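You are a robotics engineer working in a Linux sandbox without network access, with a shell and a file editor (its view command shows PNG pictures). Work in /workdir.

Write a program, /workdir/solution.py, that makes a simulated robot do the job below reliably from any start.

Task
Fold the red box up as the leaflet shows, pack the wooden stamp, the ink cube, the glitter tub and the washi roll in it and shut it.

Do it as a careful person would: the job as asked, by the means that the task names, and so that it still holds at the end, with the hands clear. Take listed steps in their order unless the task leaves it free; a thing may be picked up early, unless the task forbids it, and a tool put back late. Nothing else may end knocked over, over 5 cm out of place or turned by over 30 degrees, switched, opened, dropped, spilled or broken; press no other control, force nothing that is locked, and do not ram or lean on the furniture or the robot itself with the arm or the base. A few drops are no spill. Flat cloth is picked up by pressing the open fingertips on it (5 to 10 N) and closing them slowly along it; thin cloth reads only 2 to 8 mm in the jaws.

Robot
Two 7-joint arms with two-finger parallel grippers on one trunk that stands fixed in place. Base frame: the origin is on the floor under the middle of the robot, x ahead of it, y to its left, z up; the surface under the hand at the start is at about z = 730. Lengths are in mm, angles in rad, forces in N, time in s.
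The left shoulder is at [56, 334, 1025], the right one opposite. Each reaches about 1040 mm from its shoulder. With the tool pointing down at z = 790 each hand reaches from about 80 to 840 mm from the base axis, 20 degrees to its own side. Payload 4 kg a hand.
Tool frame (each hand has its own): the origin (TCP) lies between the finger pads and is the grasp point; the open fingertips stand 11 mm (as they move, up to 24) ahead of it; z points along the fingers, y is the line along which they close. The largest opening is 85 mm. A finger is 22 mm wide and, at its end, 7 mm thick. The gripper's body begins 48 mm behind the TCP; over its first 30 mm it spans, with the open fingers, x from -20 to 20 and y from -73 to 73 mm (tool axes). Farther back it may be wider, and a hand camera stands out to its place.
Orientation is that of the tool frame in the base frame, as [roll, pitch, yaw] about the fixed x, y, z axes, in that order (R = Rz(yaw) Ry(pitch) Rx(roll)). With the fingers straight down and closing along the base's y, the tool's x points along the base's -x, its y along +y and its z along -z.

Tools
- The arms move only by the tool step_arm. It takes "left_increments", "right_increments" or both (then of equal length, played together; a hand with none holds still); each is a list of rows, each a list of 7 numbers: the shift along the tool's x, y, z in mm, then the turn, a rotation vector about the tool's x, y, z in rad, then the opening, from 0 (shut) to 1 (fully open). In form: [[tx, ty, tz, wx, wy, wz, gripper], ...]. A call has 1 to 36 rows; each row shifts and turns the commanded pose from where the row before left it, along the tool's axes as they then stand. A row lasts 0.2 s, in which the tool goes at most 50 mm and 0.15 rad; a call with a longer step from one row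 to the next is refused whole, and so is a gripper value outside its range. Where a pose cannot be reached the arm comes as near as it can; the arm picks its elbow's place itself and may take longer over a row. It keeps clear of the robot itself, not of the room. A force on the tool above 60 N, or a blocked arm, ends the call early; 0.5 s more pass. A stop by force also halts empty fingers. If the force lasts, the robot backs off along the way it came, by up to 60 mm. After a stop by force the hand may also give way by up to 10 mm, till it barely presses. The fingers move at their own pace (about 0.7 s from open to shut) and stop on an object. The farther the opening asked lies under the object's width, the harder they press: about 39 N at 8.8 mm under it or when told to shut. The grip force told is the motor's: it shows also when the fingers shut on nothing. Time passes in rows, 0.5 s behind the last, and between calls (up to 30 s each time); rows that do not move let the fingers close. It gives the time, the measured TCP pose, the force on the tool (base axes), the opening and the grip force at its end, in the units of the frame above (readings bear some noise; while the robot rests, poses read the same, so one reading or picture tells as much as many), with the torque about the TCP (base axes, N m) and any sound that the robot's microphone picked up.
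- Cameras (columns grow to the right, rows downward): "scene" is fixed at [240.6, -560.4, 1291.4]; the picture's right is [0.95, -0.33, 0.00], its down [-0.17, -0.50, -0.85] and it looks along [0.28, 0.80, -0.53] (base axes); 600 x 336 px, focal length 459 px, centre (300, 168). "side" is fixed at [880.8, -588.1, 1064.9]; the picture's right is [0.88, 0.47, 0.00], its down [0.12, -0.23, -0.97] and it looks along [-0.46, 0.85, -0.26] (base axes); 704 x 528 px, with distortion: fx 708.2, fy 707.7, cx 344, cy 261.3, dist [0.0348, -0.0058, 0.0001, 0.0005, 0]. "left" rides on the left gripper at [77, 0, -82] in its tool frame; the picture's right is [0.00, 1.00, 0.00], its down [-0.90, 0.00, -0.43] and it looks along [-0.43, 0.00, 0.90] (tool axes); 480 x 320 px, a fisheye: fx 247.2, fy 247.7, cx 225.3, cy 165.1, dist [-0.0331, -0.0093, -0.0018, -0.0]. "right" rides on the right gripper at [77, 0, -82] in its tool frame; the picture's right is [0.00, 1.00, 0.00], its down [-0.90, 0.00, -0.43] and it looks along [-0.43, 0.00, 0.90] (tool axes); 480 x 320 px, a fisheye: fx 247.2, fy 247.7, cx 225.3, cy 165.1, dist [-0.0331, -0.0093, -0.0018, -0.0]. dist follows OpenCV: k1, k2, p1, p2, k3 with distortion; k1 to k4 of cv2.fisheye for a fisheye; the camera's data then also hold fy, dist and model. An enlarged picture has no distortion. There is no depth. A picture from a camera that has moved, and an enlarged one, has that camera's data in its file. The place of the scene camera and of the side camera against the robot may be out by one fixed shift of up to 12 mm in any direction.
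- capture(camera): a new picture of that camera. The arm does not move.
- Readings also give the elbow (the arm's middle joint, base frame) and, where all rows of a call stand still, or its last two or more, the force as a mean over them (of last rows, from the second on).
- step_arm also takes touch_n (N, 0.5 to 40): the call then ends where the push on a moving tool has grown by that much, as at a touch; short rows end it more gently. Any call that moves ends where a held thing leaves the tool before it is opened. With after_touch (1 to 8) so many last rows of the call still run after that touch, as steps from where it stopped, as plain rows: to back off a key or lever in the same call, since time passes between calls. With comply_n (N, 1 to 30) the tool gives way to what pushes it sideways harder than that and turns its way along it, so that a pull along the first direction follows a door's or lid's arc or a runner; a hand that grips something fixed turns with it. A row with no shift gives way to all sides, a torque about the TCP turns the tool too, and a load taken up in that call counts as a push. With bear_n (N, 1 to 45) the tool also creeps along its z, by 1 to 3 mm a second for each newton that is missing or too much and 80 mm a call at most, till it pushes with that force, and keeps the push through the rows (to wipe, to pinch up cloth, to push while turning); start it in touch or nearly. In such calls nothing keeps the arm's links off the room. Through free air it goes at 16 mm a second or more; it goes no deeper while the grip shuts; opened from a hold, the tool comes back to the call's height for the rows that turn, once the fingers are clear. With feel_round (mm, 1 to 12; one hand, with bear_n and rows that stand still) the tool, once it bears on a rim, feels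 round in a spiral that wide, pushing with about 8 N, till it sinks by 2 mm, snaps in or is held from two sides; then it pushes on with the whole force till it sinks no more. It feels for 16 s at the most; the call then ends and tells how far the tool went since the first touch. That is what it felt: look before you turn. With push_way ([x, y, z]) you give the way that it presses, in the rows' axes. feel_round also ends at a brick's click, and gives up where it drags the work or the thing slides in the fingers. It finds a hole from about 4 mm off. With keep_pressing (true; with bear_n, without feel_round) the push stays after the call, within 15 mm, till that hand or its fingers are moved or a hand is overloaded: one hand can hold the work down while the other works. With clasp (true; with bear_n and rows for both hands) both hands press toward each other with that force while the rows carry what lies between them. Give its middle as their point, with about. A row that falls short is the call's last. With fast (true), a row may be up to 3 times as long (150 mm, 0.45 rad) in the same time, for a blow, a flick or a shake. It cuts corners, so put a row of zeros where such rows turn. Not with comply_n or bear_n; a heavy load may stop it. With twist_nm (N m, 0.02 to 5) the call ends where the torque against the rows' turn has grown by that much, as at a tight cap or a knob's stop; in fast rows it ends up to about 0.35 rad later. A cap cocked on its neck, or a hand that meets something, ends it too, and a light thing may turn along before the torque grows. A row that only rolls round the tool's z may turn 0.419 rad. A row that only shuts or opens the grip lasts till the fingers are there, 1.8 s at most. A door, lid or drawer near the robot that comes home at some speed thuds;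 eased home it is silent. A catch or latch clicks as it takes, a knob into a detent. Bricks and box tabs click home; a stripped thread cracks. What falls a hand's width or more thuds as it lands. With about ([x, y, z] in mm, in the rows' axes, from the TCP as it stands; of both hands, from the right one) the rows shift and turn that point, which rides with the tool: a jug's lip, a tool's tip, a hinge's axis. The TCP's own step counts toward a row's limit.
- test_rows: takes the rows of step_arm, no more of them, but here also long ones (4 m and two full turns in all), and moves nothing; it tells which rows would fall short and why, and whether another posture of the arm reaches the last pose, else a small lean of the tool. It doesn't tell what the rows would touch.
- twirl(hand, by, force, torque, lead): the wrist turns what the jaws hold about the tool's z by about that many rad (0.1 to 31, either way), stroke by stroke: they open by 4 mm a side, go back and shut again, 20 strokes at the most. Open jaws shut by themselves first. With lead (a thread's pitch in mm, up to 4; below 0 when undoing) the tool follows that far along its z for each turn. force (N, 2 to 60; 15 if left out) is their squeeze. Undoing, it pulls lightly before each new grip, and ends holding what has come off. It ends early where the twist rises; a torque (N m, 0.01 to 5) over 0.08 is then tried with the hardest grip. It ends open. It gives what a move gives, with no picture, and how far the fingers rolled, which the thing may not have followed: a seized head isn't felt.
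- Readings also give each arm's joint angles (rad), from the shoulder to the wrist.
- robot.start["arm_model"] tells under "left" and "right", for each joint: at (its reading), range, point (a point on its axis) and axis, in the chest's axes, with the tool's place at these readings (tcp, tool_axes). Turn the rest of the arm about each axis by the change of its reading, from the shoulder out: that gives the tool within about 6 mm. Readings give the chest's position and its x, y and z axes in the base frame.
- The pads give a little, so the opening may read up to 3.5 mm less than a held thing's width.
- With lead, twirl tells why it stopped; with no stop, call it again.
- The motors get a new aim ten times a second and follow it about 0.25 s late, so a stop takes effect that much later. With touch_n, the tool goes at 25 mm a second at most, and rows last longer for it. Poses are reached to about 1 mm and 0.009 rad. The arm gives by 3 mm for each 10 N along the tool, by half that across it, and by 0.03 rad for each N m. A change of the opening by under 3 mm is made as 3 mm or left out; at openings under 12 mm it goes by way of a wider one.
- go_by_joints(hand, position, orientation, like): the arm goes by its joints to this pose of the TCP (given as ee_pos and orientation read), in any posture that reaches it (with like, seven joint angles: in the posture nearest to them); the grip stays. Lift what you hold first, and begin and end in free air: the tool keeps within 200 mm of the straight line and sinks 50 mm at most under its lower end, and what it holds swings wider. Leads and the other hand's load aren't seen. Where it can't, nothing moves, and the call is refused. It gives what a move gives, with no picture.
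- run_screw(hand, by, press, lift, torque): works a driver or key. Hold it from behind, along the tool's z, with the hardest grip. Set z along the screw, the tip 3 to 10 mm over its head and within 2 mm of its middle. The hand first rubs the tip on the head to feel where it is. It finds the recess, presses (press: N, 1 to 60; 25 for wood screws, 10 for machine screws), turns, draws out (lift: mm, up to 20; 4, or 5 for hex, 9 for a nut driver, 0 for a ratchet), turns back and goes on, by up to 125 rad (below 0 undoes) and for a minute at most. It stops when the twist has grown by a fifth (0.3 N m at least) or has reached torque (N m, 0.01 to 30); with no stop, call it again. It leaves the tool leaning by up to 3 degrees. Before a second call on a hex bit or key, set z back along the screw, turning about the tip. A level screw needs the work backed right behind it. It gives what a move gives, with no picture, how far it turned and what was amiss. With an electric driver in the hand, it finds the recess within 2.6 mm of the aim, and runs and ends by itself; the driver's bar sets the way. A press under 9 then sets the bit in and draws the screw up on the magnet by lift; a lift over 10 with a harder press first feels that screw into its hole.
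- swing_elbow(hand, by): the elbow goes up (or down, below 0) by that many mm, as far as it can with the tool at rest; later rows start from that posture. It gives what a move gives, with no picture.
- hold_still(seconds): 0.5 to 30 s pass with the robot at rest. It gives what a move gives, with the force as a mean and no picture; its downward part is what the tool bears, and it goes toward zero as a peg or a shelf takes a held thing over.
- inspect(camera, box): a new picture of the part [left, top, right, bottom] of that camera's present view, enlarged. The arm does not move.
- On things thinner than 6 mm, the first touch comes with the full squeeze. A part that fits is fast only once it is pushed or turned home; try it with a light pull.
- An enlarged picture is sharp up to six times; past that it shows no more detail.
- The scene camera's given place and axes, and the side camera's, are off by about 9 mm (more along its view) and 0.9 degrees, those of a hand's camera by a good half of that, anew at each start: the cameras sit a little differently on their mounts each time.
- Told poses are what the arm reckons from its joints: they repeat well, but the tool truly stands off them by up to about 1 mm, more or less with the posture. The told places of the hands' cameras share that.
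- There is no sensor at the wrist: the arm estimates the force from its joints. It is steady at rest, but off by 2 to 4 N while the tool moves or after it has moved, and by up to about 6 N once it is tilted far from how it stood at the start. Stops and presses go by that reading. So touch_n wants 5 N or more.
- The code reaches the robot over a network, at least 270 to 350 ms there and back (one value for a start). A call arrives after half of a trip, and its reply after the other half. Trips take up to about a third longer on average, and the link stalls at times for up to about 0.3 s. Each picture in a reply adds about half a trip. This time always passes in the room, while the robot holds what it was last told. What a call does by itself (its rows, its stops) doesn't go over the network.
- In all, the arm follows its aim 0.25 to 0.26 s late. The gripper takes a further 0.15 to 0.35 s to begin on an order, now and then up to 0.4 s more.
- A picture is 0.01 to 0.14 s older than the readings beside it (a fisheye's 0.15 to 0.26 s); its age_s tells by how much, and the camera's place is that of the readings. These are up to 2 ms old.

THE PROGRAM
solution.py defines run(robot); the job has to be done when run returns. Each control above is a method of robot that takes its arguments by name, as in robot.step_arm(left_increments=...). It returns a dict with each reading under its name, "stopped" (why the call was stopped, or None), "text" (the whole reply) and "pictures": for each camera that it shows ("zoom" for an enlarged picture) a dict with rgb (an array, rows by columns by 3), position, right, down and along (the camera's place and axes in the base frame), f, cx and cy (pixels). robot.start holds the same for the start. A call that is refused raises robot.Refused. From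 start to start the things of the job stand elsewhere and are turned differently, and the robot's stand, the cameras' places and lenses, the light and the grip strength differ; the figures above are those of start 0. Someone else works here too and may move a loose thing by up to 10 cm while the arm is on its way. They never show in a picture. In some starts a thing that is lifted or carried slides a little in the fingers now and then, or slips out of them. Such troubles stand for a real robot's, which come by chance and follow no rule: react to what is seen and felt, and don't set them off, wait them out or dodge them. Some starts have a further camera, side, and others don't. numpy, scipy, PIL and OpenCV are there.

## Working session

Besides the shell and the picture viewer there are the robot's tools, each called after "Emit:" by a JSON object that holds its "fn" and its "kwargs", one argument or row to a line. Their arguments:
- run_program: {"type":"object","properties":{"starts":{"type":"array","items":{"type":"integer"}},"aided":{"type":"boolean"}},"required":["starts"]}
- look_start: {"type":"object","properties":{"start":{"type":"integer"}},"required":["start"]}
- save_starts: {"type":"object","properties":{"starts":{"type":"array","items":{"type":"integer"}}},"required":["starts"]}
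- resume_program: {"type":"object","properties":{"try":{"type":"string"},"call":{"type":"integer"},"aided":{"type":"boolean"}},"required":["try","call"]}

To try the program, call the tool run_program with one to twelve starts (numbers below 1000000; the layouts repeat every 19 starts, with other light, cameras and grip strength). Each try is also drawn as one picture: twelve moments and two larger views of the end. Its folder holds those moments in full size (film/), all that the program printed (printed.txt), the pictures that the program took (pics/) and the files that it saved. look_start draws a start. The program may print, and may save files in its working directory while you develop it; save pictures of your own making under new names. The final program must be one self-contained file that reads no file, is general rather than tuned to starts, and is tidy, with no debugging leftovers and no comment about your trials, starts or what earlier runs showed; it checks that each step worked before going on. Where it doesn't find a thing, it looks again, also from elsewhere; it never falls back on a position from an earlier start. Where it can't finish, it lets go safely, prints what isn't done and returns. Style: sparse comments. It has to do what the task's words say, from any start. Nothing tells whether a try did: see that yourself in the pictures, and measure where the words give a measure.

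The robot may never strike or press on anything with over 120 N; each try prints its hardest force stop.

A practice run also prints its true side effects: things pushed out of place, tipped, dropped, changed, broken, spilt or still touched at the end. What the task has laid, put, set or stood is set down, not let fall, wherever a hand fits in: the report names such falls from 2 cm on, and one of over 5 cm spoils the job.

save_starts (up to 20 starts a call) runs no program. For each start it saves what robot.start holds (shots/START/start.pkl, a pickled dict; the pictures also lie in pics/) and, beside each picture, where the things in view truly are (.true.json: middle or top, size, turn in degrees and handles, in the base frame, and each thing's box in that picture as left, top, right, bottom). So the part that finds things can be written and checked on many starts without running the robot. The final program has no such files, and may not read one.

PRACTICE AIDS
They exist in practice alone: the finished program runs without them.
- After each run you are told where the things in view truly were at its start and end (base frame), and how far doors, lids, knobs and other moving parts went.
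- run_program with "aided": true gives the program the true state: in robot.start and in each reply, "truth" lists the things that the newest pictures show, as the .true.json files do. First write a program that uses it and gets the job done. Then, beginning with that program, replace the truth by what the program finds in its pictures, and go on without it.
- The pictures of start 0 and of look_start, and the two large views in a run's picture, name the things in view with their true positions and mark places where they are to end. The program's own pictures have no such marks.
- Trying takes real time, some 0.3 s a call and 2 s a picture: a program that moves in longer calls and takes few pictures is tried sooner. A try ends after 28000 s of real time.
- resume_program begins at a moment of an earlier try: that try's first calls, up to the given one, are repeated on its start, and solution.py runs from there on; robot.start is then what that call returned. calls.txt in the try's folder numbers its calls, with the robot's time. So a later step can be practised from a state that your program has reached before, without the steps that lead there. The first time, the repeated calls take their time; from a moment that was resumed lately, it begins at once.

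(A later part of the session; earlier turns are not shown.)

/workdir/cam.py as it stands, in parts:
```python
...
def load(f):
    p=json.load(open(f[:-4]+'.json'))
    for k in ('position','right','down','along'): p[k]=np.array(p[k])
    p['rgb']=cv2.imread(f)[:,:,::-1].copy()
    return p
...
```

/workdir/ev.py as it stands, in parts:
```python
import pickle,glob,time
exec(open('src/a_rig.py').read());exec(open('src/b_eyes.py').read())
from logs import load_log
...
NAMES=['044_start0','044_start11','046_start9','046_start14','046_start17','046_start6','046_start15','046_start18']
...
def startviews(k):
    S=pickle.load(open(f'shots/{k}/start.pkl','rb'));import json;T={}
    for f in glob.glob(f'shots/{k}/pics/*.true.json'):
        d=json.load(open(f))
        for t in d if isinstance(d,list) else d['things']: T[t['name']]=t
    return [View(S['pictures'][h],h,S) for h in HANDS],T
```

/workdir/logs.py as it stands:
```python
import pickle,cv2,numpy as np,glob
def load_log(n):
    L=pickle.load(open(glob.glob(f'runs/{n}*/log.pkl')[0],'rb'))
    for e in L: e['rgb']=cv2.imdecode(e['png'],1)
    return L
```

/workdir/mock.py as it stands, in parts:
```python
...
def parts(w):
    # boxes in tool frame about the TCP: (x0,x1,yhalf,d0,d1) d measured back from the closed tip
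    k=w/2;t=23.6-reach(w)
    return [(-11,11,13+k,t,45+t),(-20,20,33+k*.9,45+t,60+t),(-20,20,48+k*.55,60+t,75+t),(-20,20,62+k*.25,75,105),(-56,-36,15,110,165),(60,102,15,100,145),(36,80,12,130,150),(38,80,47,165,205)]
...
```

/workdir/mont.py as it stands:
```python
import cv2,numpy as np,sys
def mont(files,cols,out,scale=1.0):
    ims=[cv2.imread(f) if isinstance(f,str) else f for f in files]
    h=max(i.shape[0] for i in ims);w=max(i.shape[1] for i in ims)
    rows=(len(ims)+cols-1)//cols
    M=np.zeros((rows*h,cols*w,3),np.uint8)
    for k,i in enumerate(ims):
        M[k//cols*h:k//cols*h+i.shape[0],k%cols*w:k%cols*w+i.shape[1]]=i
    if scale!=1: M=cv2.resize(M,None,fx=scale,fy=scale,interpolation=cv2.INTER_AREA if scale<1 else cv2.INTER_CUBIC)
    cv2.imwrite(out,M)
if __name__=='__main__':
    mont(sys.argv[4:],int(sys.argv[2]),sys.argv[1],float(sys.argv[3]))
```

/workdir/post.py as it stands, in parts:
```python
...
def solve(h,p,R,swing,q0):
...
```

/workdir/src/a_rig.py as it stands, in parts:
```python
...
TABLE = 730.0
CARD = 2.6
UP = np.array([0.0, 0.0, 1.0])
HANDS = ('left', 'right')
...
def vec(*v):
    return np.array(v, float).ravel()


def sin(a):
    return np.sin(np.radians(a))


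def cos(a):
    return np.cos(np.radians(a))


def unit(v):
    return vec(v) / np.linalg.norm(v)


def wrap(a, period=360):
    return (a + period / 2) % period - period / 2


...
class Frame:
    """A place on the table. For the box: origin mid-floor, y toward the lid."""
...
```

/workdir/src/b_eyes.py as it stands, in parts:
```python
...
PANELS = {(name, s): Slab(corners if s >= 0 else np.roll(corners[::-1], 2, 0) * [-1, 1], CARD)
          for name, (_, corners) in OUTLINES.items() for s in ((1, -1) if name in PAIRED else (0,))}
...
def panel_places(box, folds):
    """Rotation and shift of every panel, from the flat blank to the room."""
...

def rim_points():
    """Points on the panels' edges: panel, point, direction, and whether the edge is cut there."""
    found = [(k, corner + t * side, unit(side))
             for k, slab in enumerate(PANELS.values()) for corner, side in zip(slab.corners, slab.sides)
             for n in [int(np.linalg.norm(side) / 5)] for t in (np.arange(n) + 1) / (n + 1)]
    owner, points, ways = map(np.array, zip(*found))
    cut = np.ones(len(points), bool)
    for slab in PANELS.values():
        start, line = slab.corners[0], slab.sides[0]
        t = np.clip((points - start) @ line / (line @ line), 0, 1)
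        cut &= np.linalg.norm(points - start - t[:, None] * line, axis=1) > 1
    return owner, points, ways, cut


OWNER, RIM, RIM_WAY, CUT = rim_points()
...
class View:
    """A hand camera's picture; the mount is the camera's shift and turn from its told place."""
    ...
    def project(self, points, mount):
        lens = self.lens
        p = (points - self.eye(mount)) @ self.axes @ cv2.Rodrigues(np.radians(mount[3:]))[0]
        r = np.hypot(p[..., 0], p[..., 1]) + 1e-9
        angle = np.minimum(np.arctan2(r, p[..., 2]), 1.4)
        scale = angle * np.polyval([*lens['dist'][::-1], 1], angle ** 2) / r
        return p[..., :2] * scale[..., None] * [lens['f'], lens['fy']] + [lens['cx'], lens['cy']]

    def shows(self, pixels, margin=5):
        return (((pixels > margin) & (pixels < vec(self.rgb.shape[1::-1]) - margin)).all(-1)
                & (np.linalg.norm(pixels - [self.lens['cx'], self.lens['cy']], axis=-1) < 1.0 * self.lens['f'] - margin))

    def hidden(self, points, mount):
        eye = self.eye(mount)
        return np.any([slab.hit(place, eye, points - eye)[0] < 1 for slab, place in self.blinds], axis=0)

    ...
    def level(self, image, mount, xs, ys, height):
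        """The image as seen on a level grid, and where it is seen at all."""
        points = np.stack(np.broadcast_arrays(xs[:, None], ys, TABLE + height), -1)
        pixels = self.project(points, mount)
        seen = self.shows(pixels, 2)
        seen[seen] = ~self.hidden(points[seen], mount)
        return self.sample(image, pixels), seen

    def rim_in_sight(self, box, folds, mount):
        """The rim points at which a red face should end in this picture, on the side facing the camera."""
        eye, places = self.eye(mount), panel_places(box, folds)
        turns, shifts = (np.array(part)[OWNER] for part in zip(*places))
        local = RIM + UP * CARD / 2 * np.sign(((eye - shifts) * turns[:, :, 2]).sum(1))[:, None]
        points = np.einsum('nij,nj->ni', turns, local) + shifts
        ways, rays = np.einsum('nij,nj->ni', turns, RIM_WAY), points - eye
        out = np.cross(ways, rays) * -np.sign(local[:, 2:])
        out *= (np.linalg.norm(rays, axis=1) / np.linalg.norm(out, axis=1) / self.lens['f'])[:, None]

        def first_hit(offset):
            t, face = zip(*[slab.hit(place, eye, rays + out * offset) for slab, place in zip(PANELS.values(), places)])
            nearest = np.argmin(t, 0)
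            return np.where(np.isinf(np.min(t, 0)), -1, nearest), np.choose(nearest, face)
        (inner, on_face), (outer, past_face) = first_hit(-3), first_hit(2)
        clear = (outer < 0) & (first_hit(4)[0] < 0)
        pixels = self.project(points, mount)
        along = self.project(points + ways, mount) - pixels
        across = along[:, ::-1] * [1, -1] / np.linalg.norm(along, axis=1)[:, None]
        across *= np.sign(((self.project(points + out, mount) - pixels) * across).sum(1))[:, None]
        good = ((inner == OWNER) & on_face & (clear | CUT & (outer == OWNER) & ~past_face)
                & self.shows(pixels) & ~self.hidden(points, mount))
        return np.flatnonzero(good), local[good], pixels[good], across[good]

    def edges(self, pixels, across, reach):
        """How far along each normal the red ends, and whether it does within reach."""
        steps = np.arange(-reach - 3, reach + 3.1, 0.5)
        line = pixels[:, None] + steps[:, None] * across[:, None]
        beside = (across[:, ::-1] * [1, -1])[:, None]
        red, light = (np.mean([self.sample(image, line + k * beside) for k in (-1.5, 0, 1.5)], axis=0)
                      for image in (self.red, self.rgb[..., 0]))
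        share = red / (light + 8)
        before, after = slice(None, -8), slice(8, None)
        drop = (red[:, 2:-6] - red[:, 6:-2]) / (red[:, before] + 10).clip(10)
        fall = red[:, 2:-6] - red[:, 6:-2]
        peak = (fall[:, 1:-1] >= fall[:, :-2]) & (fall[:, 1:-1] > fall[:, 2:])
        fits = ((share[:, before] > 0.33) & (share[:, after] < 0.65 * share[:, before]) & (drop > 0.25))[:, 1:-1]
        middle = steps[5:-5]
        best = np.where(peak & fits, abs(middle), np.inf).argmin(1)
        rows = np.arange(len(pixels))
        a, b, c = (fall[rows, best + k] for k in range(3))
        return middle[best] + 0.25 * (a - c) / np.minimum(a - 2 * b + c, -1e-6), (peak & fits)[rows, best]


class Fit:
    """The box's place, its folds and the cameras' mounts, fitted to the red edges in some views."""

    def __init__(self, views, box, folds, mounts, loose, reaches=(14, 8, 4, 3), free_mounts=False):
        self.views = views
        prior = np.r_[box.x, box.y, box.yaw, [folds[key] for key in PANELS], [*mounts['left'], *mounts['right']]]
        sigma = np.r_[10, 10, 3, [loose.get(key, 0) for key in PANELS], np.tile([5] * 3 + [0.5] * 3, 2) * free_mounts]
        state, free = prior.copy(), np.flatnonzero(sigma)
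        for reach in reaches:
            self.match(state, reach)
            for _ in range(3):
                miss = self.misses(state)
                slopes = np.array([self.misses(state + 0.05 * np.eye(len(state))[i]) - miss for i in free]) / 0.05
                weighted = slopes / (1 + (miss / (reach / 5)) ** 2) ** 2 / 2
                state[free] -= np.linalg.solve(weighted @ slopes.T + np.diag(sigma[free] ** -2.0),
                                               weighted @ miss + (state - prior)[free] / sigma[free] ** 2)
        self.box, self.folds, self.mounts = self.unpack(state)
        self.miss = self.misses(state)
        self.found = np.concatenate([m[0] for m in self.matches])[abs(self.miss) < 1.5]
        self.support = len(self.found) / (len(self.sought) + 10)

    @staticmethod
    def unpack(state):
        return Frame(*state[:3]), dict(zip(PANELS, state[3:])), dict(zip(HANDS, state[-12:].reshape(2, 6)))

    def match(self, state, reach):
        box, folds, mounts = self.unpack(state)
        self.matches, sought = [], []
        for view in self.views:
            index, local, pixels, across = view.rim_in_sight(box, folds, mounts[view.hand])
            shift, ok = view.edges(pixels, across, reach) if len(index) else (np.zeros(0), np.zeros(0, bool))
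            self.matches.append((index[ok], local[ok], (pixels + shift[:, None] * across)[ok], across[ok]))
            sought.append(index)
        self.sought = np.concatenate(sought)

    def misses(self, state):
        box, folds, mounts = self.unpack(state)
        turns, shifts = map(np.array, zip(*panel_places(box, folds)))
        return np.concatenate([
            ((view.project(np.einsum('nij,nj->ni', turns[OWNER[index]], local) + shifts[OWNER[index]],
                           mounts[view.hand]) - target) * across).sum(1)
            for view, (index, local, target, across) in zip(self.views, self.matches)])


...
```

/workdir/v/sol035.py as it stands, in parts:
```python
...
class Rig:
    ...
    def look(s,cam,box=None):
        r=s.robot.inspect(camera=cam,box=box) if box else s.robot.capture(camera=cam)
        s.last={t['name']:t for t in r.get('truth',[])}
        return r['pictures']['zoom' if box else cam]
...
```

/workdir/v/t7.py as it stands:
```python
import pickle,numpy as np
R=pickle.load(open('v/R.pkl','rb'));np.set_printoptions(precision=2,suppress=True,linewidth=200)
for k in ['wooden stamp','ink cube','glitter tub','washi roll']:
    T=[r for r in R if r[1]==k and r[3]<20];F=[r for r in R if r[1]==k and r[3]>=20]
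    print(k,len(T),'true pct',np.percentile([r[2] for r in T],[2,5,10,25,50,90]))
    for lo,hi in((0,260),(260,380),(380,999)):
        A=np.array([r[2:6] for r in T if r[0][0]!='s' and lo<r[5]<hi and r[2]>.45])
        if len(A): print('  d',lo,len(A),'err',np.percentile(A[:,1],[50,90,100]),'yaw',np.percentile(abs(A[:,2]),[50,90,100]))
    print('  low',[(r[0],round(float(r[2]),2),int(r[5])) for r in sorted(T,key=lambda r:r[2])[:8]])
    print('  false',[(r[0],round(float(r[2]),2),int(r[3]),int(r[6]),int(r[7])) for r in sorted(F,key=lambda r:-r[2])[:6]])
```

View /workdir/v/m.png

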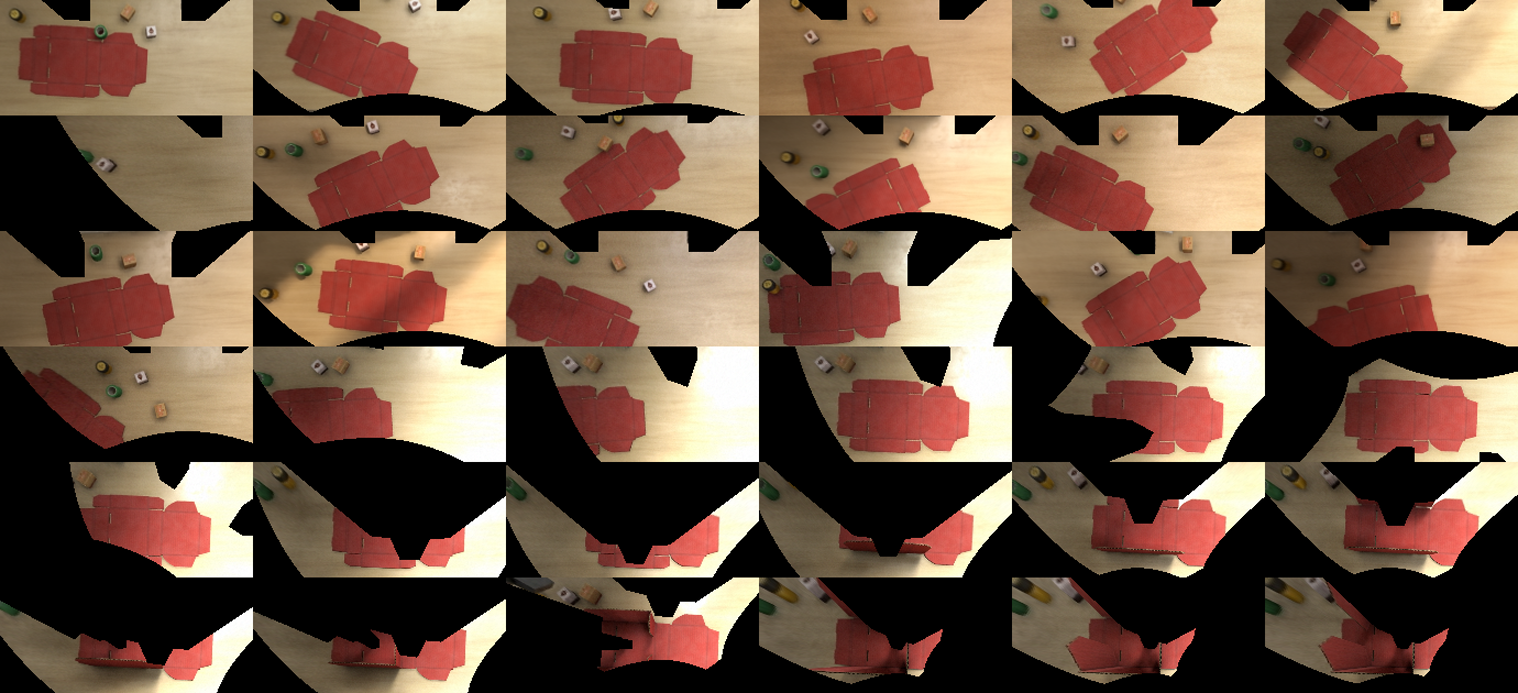

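```bash
cd /workdir && export PYTHONPATH=.:$PYTHONPATH && python - <<'EOF'
s=open('src/b_eyes.py').read()
a=s.index("class Fit:")
s=s[:a]+'''class Fit:
    """The box's place, its folds and the cameras' mounts, fitted to the red edges in some views."""

    def __init__(self, views, box, folds, mounts, loose, reaches=(14, 8, 4, 3), calibrating=False):
        self.views = views
        prior = np.r_[box.x, box.y, box.yaw, [folds[key] for key in PANELS], mounts['left'], mounts['right']]
        sigma = np.r_[vec(10, 10, 3) * (10 if calibrating else 1), [loose.get(key, 0) for key in PANELS],
                      np.tile([5, 5, 5, 0.5, 0.5, 0.5], 2) * calibrating]
        state, free = prior.copy(), np.flatnonzero(sigma)
        for reach in reaches:
            self.match(state, reach)
            for _ in range(3):
                miss = self.misses(state)
                slopes = np.array([self.misses(state + 0.05 * np.eye(len(state))[i]) - miss for i in free]) / 0.05
                weighted = slopes / (1 + (miss / (reach / 5)) ** 2) ** 2 / 2
                state[free] -= np.linalg.solve(weighted @ slopes.T + np.diag(sigma[free] ** -2.0),
                                               weighted @ miss + (state - prior)[free] / sigma[free] ** 2)
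        self.box, self.folds, self.mounts = self.unpack(state)
        self.found = np.concatenate([m[0] for m in self.matches])[abs(self.misses(state)) < 1.5]
        self.support = len(self.found) / (len(self.sought) + 10)
        self.merit = 2 * len(self.found) - len(self.sought)

    @staticmethod
    def unpack(state):
        return Frame(*state[:3]), dict(zip(PANELS, state[3:])), dict(zip(HANDS, state[-12:].reshape(2, 6)))

    def match(self, state, reach):
        box, folds, mounts = self.unpack(state)
        self.matches, sought = [], []
        for view in self.views:
            index, local, pixels, across = view.rim_in_sight(box, folds, mounts[view.hand])
            shift, ok = view.edges(pixels, across, reach) if len(index) else (np.zeros(0), np.zeros(0, bool))
            self.matches.append((index[ok], local[ok], (pixels + shift[:, None] * across)[ok], across[ok]))
            sought.append(index)
        self.sought = np.concatenate(sought)

    def misses(self, state):
        box, folds, mounts = self.unpack(state)
        places = panel_places(box, folds)
        return np.concatenate([
            ((view.project(placed(places, index, local), mounts[view.hand]) - target) * across).sum(1)
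            for view, (index, local, target, across) in zip(self.views, self.matches)])


def box_guesses(views, mounts, folds):
    """The places where the box's footprint covers the most red."""
    xs, ys = np.arange(0.0, 900, 5), np.arange(-700.0, 700, 5)
    evidence = np.zeros((len(xs), len(ys)), np.float32)
    for view in views:
        share, seen = view.level(view.red / (view.rgb[..., 0] + 8), mounts[view.hand], xs, ys, CARD)
        evidence += seen * np.sign(share - 0.3)
    best = []
    for yaw in range(0, 360, 4):
        footprint = np.zeros((121, 121), np.float32)
        for slab, (turn, shift) in zip(PANELS.values(), panel_places(Frame(0, 0, yaw), folds)):
            cv2.fillConvexPoly(footprint, np.int32(((slab.corners @ turn.T + shift)[:, 1::-1] / 5 + 60) * 16), 1, shift=4)
        score = cv2.filter2D(evidence.clip(-1, 1), -1, footprint, borderType=cv2.BORDER_CONSTANT)
        i, j = np.unravel_index(score.argmax(), score.shape)
        best.append((score[i, j], xs[i], ys[j], yaw))
    peaks = [b for k, b in enumerate(best) if b == max(best[(k + d) % len(best)] for d in range(-3, 4))]
    return [Frame(*peak[1:]) for peak in sorted(peaks)[-3:]]


# ---------------------------------------------------------------- the four things

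KINDS = {'wooden stamp': (36, 46, 21), 'ink cube': (34, 34, 19), 'glitter tub': (40, 40, 22), 'washi roll': (42, 42, 20)}
STAMP, INK, TUB, WASHI = KINDS
ROUND = (TUB, WASHI)


def ramp(x, low, high):
    return np.clip((x - low) / (high - low), 0, 1)


def outline(name, place):
    angles = np.arange(0, 360, 15)
    ring = np.c_[cos(angles), sin(angles), 0 * angles]
    if name not in ROUND:
        ring /= abs(ring).max(1, keepdims=True)
    return place.origin + ring * KINDS[name] / 2 @ place.axes.T


def hues(rgb):
    """Log ratios of red and of blue to green, log brightness, and whether the red is clipped."""
    rgb = cv2.GaussianBlur(rgb, (0, 0), 0.7)
    log = np.log(rgb + 6)
    return np.dstack([log[..., 0] - log[..., 1], log[..., 2] - log[..., 1], log.mean(-1), ramp(rgb[..., 0], 243, 251)])


def likeness(hue):
    """How much each pixel looks like each thing, like bare table or card, and like dark print.

    The hues are relative to the table's.
    """
    u, v, light, clipped = np.moveaxis(hue, -1, 0)
    u = u + clipped * np.maximum(0, np.minimum(-0.9 * v, 0.14) - u)
    pale, yellow, card = ramp(v + 0.5 * u, 0.09, 0.16), ramp(-v - 0.8 * u, 0.15, 0.3), ramp(u, 0.4, 0.55)
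    dark = ramp(cv2.dilate(light, np.ones((13, 13))) - light, 0.2, 0.5)
    maps = {STAMP: ramp(u - 0.5 * v, 0.07, 0.14) * (1 - pale) * (1 - yellow) * (1 - card),
            INK: pale * (1 - card) * ramp(light - cv2.GaussianBlur(light, (0, 0), 25), -0.7, -0.4),
            TUB: yellow * ramp(u, -0.3, -0.15),
            WASHI: ramp(-u, 0.2, 0.4)}
    ground = np.maximum(np.maximum(card, clipped), ramp(np.hypot(u, v), 0.2, 0.12))
    return {name: np.float32(np.dstack([own, ground, dark])) for name, own in maps.items()}


def stencil(name, yaw, eye):
    """Masks, in mm cells about the middle of the thing's top, of its colour, its surroundings and its dark parts."""
    top = outline(name, Frame(0, 0, yaw))[:, :2] * (0.73 if name == TUB else 1)
    depth = {TUB: 0, INK: 12}.get(name, KINDS[name][2])
    foot = top + (eye[:2] - top) * depth / (eye[2] + depth)
    mask = np.zeros((101, 101), np.float32)
    cv2.fillConvexPoly(mask, cv2.convexHull(np.int32((np.r_[top, foot][:, ::-1] + 50) * 16)), 1, shift=4)
    around = (cv2.blur(mask, (21, 21)) > 1e-4) & (cv2.blur(mask, (7, 7)) < 1e-4)
    radius = np.hypot(*np.ogrid[-50:51, -50:51])
    low, high = {TUB: (16, 20), INK: (0, 7)}.get(name, (0, 0))
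    return mask * (radius >= (14 if name == WASHI else 0)), around, np.float32((radius >= low) & (radius < high))


def sight(view, mount, look, name, spot):
    """Fits the thing's outline near the spot; returns how well it fits, and its place."""
    steps, height = np.arange(-68.0, 69), KINDS[name][2]
    patch, seen = view.level(look, mount, spot[0] + steps, spot[1] + steps, height)
    own, ground, dark = np.moveaxis(patch * seen[..., None], -1, 0).copy()
    eye, fits = view.eye(mount) - vec(*spot, TABLE + height), []
    for yaw in [0] if name in ROUND else range(0, 180 if name == STAMP else 90, 3):
        mask, _, marks = stencil(name, yaw, eye)
        scores = (cv2.matchTemplate(own - np.float32(0.45 * seen), mask, cv2.TM_CCORR)
                  + 0.5 * cv2.matchTemplate(dark, marks, cv2.TM_CCORR))
        fits.append((scores.max(), yaw, np.unravel_index(scores.argmax(), scores.shape)))
    _, yaw, (i, j) = max(fits)
    mask, around, marks = stencil(name, yaw, eye)
    own, ground, dark, seen = (layer[i:i + 101, j:j + 101] for layer in (own, ground, dark, seen))
    around &= seen
    if around.sum() < 300:
        return 0, None
    score = own[mask > 0].mean() * (1 - own[around].mean()) * (0.5 + 0.5 * ground[around].mean())
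    if marks.any():
        score *= 0.6 + 0.6 * dark[marks > 0].mean()
    return score, Frame(spot[0] + i - 18, spot[1] + j - 18, yaw)


class Eyes:
    def __init__(self, rig):
        self.rig = rig
        self.mounts = {h: np.zeros(6) for h in HANDS}
        self.table_hue = {h: vec(0.16, -0.28, 0, 0) for h in HANDS}

    def snap(self, hand):
        return View(self.rig.robot.capture(camera=hand)['pictures'][hand], hand, self.rig.reply)

    def looks(self, view):
        hue = hues(view.rgb)
        table, seen = view.level(hue, self.mounts[view.hand], np.arange(330.0, 690, 8), np.arange(-480.0, 400, 8), 0)
        table = table[seen & (table[..., 0] < 0.5) & (table[..., 1] < -0.1) & (table[..., 3] == 0)]
        if len(table) > 300:
            self.table_hue[view.hand][:2] = np.median(table[:, :2], axis=0)
        return likeness(np.float32(hue - self.table_hue[view.hand]))

    def sightings(self, view, names):
        """Yields name, score, place and how steeply it is seen, for whatever looks like one of the things."""
        xs, ys = np.arange(260.0, 770, 3), np.arange(-620.0, 540, 3)
        mount, looks = self.mounts[view.hand], self.looks(view)
        eye = view.eye(mount)
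        flat, seen = view.level(np.dstack([look[..., 0] for look in looks.values()]), mount, xs, ys, 15)
        flat *= (seen & (np.hypot(xs[:, None] - eye[0], ys - eye[1]) < 1.3 * (eye[2] - TABLE)))[..., None]
        blobs = cv2.GaussianBlur(flat, (0, 0), 3.5) - cv2.GaussianBlur(flat, (0, 0), 10)
        for name in names:
            blob = blobs[..., list(KINDS).index(name)].copy()
            for _ in range(3):
                i, j = np.unravel_index(blob.argmax(), blob.shape)
                if blob[i, j] < 0.15:
                    break
                cv2.circle(blob, (int(j), int(i)), 12, 0, -1)
                score, place = sight(view, mount, looks[name], name, (xs[i], ys[j]))
                if score:
                    yield name, score, place, unit(eye - place.origin)[2]

    def things(self, views, expected, names=KINDS, doubt=0.58):
        """The best sighting of each thing; a poorer one will do where the thing is expected."""
        rated = {}
        for view in views:
            for name, score, place, steepness in self.sightings(view, names):
                score += 0.18 * (name in expected and np.linalg.norm(place.origin - expected[name].origin) < 20)
                if score > doubt and score * steepness > rated.get(name, [0])[0]:
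                    rated[name] = score * steepness, place
        return {name: place for name, (_, place) in rated.items()}

'''
s=s.replace('''def rim_points():''','''def placed(places, index, local):
    turns, shifts = (np.array(part)[OWNER[index]] for part in zip(*places))
    return np.einsum('nij,nj->ni', turns, local) + shifts


def rim_points():''')
s=s.replace("""        turns, shifts = (np.array(part)[OWNER] for part in zip(*places))
        local = RIM + UP * CARD / 2 * np.sign(((eye - shifts) * turns[:, :, 2]).sum(1))[:, None]
        points = np.einsum('nij,nj->ni', turns, local) + shifts
        ways, rays = np.einsum('nij,nj->ni', turns, RIM_WAY), points - eye
""","""        facing = np.sign([(eye - shift) @ turn[:, 2] for turn, shift in places])
        local = RIM + UP * CARD / 2 * facing[OWNER, None]
        points = placed(places, ..., local)
        ways, rays = placed(places, ..., local + RIM_WAY) - points, points - eye
""")
s=s.replace("""        drop = (red[:, 2:-6] - red[:, 6:-2]) / (red[:, before] + 10).clip(10)
        fall = red[:, 2:-6] - red[:, 6:-2]
""","""        fall = red[:, 2:-6] - red[:, 6:-2]
        drop = fall / (red[:, before] + 10).clip(10)
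""").replace("< 1.0 * self.lens['f'] - margin","< self.lens['f'] - margin")
open('src/b_eyes.py','w').write(s)
EOF
cat > v/t6.py <<'EOF'
import sys
exec(open('ev.py').read())
M=pickle.load(open('v/mounts.pkl','rb'));R=[];gain=float(sys.argv[1])
def do(tag,v,E,T):
    S=list(E.sightings(v,KINDS));m=E.mounts[v.hand];e=v.eye(m)
    for k in KINDS:
        t=T.get(k)
        if t and t['centre'][2]>748: continue
        C=[]
        for n,sc,pl,st in S:
            if n!=k: continue
            err=np.hypot(pl.x-t['centre'][0],pl.y-t['centre'][1]) if t else 999
            C.append((tag,k,sc,err,wrap(pl.yaw-t['yaw'],180 if k[1]=='o' else 90) if t and k not in ROUND else 0,np.linalg.norm(pl.origin-e),pl.x,pl.y))
        true=[c for c in C if c[3]<20];best=max([c[2] for c in true],default=0);R.extend(c for c in C if c[3]>=50 or c[3]>=20 and c[2]>best)
        if t:
            c=vec(t['centre']);P=c+np.array([[0,0,0],[25,0,0],[-25,0,0],[0,25,0],[0,-25,0]])
            full=v.shows(v.project(P,m)).all() and not v.hidden(P,m).any() and np.hypot(*(c-e)[:2])<1.2*(e[2]-730)
            if full or best>.4: R.append(max(true,key=lambda c:c[2]) if true else (tag,k,0,0,0,np.linalg.norm(c-e),*c[:2]))
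if gain==1:
  for k in range(19):
    V,T=startviews(k);E=Eyes(None)
    for v in V: do(f's{k}{v.hand[0]}',v,E,T)
for n in NAMES if gain==1 else ['044_start0','046_start18','046_start14','046_start9']:
    L=load_log(n);E=Eyes(None);E.mounts=M[n]
    for i,e in enumerate(L):
        if gain>1 and e['cam']=='left': continue
        e['rgb']=(e['rgb']*gain).clip(0,255)
        if e['step'] in('find_all','lay_blank','pack') or e['step']=='calibrate' and i%3==0: do(f'{n}:{i}',view(e),E,e['truth'])
pickle.dump(R,open(f'v/R{gain}.pkl','wb'))
EOF
sed -i "s#open('v/R.pkl'#open('v/R%s.pkl'%__import__('sys').argv[1]#" v/t7.py
export OMP_NUM_THREADS=1 OPENBLAS_NUM_THREADS=1; (python v/t6.py 1.0 & python v/t6.py 1.45; wait); python v/t7.py 1.0; echo; python v/t7.py 1.45
```

```text
wooden stamp 194 true pct [0.   0.09 0.36 0.55 0.73 0.89]
  d 0 63 err [2.24 3.52 6.4 ] yaw [ 2.  3. 20.]
  d 260 37 err [ 2.83  4.24 17.26] yaw [ 4.  17.4 66. ]
  d 380 31 err [ 2.83 12.81 13.04] yaw [ 4. 86. 89.]
  low [('s8l', 0.0, 527), ('046_start9:25', 0.0, 489), ('046_start9:27', 0.0, 489), ('046_start9:29', 0.0, 489), ('046_start9:31', 0.0, 489), ('046_start9:33', 0.0, 489), ('046_start9:35', 0.0, 489), ('046_start9:45', 0.0, 402)]
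  false [('s9l', 0.54, 363, 780, 215), ('044_start11:68', 0.47, 153, 559, 57), ('s3r', 0.46, 650, 254, -494), ('044_start11:68', 0.45, 146, 545, 56), ('046_start17:35', 0.41, 375, 288, 4), ('046_start17:35', 0.4, 377, 287, -3)]
ink cube 178 true pct [0.49 0.63 0.72 0.87 0.98 1.13]
  d 0 69 err [1.41 3.03 4.24] yaw [1. 3. 5.]
  d 260 38 err [1.71 2.88 3.61] yaw [2. 6. 9.]
  d 380 43 err [3.   5.31 7.07] yaw [ 3.  9. 12.]
  low [('044_start11:6', 0.4, 237), ('s6l', 0.43, 636), ('046_start17:30', 0.44, 361), ('s13r', 0.46, 463), ('046_start15:2', 0.52, 310), ('046_start17:28', 0.55, 284), ('s14l', 0.57, 637), ('046_start18:13', 0.59, 301)]
  false [('s2l', 0.68, 22, 672, -9), ('046_start15:1', 0.39, 437, 688, -274), ('s8l', 0.37, 182, 587, 22), ('046_start6:82', 0.37, 479, 734, 300), ('044_start0:78', 0.36, 72, 546, 23), ('046_start15:6', 0.35, 769, 412, -577)]
glitter tub 111 true pct [0.47 0.59 0.69 0.82 0.88 0.99]
  d 0 33 err [1.   2.19 5.  ] yaw [0. 0. 0.]
  d 260 14 err [1.41 2.24 3.  ] yaw [0. 0. 0.]
  d 380 36 err [2.24 3.38 4.47] yaw [0. 0. 0.]
  low [('046_start18:0', 0.3, 430), ('046_start18:12', 0.43, 165), ('046_start14:13', 0.45, 364), ('s3r', 0.53, 620), ('046_start17:98', 0.54, 322), ('s2r', 0.56, 643), ('s3l', 0.62, 511), ('s15r', 0.63, 529)]
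  false [('s8l', 0.56, 34, 676, 36), ('046_start15:15', 0.56, 27, 628, 249), ('046_start9:21', 0.53, 31, 566, 254), ('s18l', 0.27, 23, 614, 36), ('046_start18:6', 0.18, 26, 617, 4)]
washi roll 170 true pct [0.47 0.5  0.55 0.68 0.77 0.84]
  d 0 69 err [1.41 3.   5.  ] yaw [0. 0. 0.]
  d 260 32 err [1.71 3.92 5.39] yaw [0. 0. 0.]
  d 380 38 err [1.   3.16 5.1 ] yaw [0. 0. 0.]
  low [('s3l', 0.45, 554), ('046_start14:82', 0.46, 259), ('046_start17:38', 0.47, 371), ('044_start11:69', 0.47, 147), ('046_start18:15', 0.48, 506), ('046_start15:2', 0.48, 253), ('046_start14:30', 0.48, 325), ('s12l', 0.5, 549)]
  false [('044_start0:65', 0.28, 20, 394, -472)]

wooden stamp 57 true pct [0.   0.   0.   0.   0.38 0.79]
  d 0 15 err [2.24 4.12 4.12] yaw [ 2.   8.6 11. ]
  d 260 5 err [3.61 3.92 4.12] yaw [ 7. 16. 20.]
  d 380 2 err [1.83 2.15 2.24] yaw [ 6.5 10.1 11. ]
  low [('046_start18:15', 0.0, 474), ('046_start18:17', 0.0, 474), ('046_start18:27', 0.0, 382), ('046_start14:25', 0.0, 493), ('046_start14:27', 0.0, 493), ('046_start14:33', 0.0, 405), ('046_start9:3', 0.0, 151), ('046_start9:4', 0.0, 221)]
  false [('046_start18:82', 0.4, 416, 452, 40), ('046_start18:83', 0.37, 413, 455, 38), ('046_start18:83', 0.35, 400, 488, 37), ('046_start18:82', 0.34, 398, 490, 36), ('046_start18:82', 0.33, 387, 524, 34), ('046_start18:87', 0.33, 126, 530, 37)]
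ink cube 45 true pct [0.46 0.62 0.84 0.92 0.99 1.07]
  d 0 23 err [1.41 3.48 4.24] yaw [2. 3. 3.]
  d 260 14 err [1.41 2.77 3.61] yaw [1.5 3.  4. ]
  d 380 7 err [2.24 3.96 5.66] yaw [1. 3. 3.]
  low [('046_start18:15', 0.38, 449), ('046_start18:17', 0.47, 448), ('046_start18:27', 0.61, 382), ('044_start0:10', 0.66, 353), ('046_start18:7', 0.84, 237), ('044_start0:15', 0.85, 355), ('044_start0:69', 0.86, 177), ('046_start18:81', 0.87, 166)]
  false [('044_start0:64', 0.38, 82, 560, -345), ('046_start18:77', 0.34, 87, 464, -369), ('046_start18:77', 0.34, 74, 478, -369), ('046_start18:77', 0.33, 37, 539, -364), ('046_start14:9', 0.33, 606, 330, -460), ('046_start14:1', 0.32, 259, 452, -363)]
glitter tub 18 true pct [0.   0.   0.   0.33 0.63 0.93]
  d 0 3 err [2.   2.19 2.24] yaw [0. 0. 0.]
  d 260 2 err [2.12 2.21 2.24] yaw [0. 0. 0.]
  d 380 5 err [1.41 2.5  2.83] yaw [0. 0. 0.]
  low [('046_start18:13', 0.0, 224), ('046_start18:15', 0.0, 379), ('046_start18:17', 0.0, 379), ('046_start18:77', 0.26, 165), ('046_start18:27', 0.31, 364), ('046_start18:76', 0.38, 214), ('046_start14:13', 0.44, 364), ('046_start18:12', 0.45, 165)]
  false [('046_start9:21', 0.54, 31, 566, 254), ('046_start18:6', 0.19, 25, 617, 5)]
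washi roll 39 true pct [0.59 0.63 0.68 0.74 0.79 0.83]
  d 0 21 err [1.41 3.16 5.  ] yaw [0. 0. 0.]
  d 260 8 err [1.41 4.5  5.39] yaw [0. 0. 0.]
  d 380 10 err [2.24 3.36 5.1 ] yaw [0. 0. 0.]
  low [('044_start0:6', 0.53, 157), ('046_start18:15', 0.62, 506), ('046_start18:17', 0.63, 506), ('044_start0:3', 0.65, 252), ('044_start0:21', 0.68, 390), ('044_start0:1', 0.7, 436), ('044_start0:5', 0.71, 211), ('046_start14:1', 0.72, 507)]
  false [('044_start0:65', 0.28, 20, 394, -472)]
```

```bash
cd /workdir && ls -la . src exp v && cat mk.sh && wc -l src/*.py
```

```text
.:
total 136
drwxr-xr-x 10 agent agent  4096 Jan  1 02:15 .
drwxr-xr-x 22 root  root   4096 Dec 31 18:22 ..
-rw-r--r--  1 agent agent  1289 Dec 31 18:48 arm.py
-rw-r--r--  1 agent agent  1095 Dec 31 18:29 cam.py
-rw-r--r--  1 agent agent  2336 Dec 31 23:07 dry.py
-rw-r--r--  1 agent agent  3096 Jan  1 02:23 ev.py
drwxr-xr-x  2 agent agent  4096 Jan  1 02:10 exp
-rw-r--r--  1 agent agent  7512 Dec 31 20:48 lib.py
-rw-r--r--  1 agent agent   180 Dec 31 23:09 logs.py
-rwxr-xr-x  1 agent agent   183 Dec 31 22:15 mk.sh
-rw-r--r--  1 agent agent  5034 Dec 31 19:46 mock.py
-rw-r--r--  1 agent agent   612 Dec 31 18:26 mont.py
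drwxr-xr-x  2 agent agent  4096 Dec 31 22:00 old
drwxr-xr-x  2 agent agent  4096 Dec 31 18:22 pics
-rw-r--r--  1 agent agent  1586 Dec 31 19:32 post.py
-rw-r--r--  1 agent agent   310 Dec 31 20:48 pp.sh
drwxr-xr-x 64 agent agent  4096 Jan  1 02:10 runs
drwxr-xr-x 21 agent agent  4096 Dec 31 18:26 shots
-rw-r--r--  1 agent agent   329 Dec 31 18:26 show.py
-rw-r--r--  1 agent agent 40918 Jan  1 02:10 solution.py
drwxr-xr-x  2 agent agent  4096 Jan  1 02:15 src
drwxr-xr-x  3 agent agent  4096 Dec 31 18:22 start0
drwxr-xr-x  2 agent agent  4096 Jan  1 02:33 v

exp:
total 28
drwxr-xr-x  2 agent agent 4096 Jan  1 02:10 .
drwxr-xr-x 10 agent agent 4096 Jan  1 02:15 ..
-rw-r--r--  1 agent agent 2443 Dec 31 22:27 e1.py
-rw-r--r--  1 agent agent 1054 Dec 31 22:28 e2.py
-rw-r--r--  1 agent agent 1404 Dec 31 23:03 e3.py
-rw-r--r--  1 agent agent 2388 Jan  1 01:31 p1.py
-rw-r--r--  1 agent agent  323 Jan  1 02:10 p2.py

src:
total 76
drwxr-xr-x  2 agent agent  4096 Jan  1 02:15 .
drwxr-xr-x 10 agent agent  4096 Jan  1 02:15 ..
-rw-r--r--  1 agent agent  8499 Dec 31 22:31 a_rig.py
-rw-r--r--  1 agent agent 19526 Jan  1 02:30 b_eyes.py
-rw-r--r--  1 agent agent  2046 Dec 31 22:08 b_stub.py
-rw-r--r--  1 agent agent 28220 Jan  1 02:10 c_job.py
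-rw-r--r--  1 agent agent  1830 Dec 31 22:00 d_dev.py

v:
total 36744
drwxr-xr-x  2 agent agent     4096 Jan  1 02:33 .
drwxr-xr-x 10 agent agent     4096 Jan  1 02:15 ..
-rw-r--r--  1 agent agent   191531 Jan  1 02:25 R.pkl
-rw-r--r--  1 agent agent   151143 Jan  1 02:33 R1.0.pkl
-rw-r--r--  1 agent agent    39941 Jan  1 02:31 R1.45.pkl
-rw-r--r--  1 agent agent  1340478 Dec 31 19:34 a.png
-rw-r--r--  1 agent agent   649993 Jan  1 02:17 avg.png
-rw-r--r--  1 agent agent  2647659 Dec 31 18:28 b.png
-rw-r--r--  1 agent agent      905 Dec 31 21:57 c.py
-rw-r--r--  1 agent agent     1018 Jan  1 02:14 crops.py
-rw-r--r--  1 agent agent      760 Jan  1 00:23 dbg.py
-rw-r--r--  1 agent agent 29494394 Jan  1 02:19 ims.pkl
-rw-r--r--  1 agent agent  1070001 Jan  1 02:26 m.png
-rw-r--r--  1 agent agent  1934914 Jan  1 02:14 m2.png
-rw-r--r--  1 agent agent     1554 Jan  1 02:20 mounts.pkl
-rw-r--r--  1 agent agent      476 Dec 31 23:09 o.py
-rw-r--r--  1 agent agent     1552 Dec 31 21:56 p.py
-rw-r--r--  1 agent agent    17981 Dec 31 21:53 sol035.py
-rw-r--r--  1 agent agent      887 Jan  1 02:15 t1.py
-rw-r--r--  1 agent agent      952 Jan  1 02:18 t2.py
-rw-r--r--  1 agent agent     1067 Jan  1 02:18 t3.py
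-rw-r--r--  1 agent agent     1448 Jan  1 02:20 t4.py
-rw-r--r--  1 agent agent     2162 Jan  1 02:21 t5.py
-rw-r--r--  1 agent agent     1609 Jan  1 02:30 t6.py
-rw-r--r--  1 agent agent      864 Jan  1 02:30 t7.py
-rw-r--r--  1 agent agent      975 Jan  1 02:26 t8.py
-rw-r--r--  1 agent agent      536 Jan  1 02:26 t9.py
#!/bin/sh
# mk.sh [experiment file]
cat src/a_rig.py ${EYES:-src/b_stub.py} src/c_job.py src/d_dev.py $1 > solution.py && python -c "import ast;ast.parse(open('solution.py').read())"
  235 src/a_rig.py
  372 src/b_eyes.py
   29 src/b_stub.py
  558 src/c_job.py
   31 src/d_dev.py
 1225 total
```

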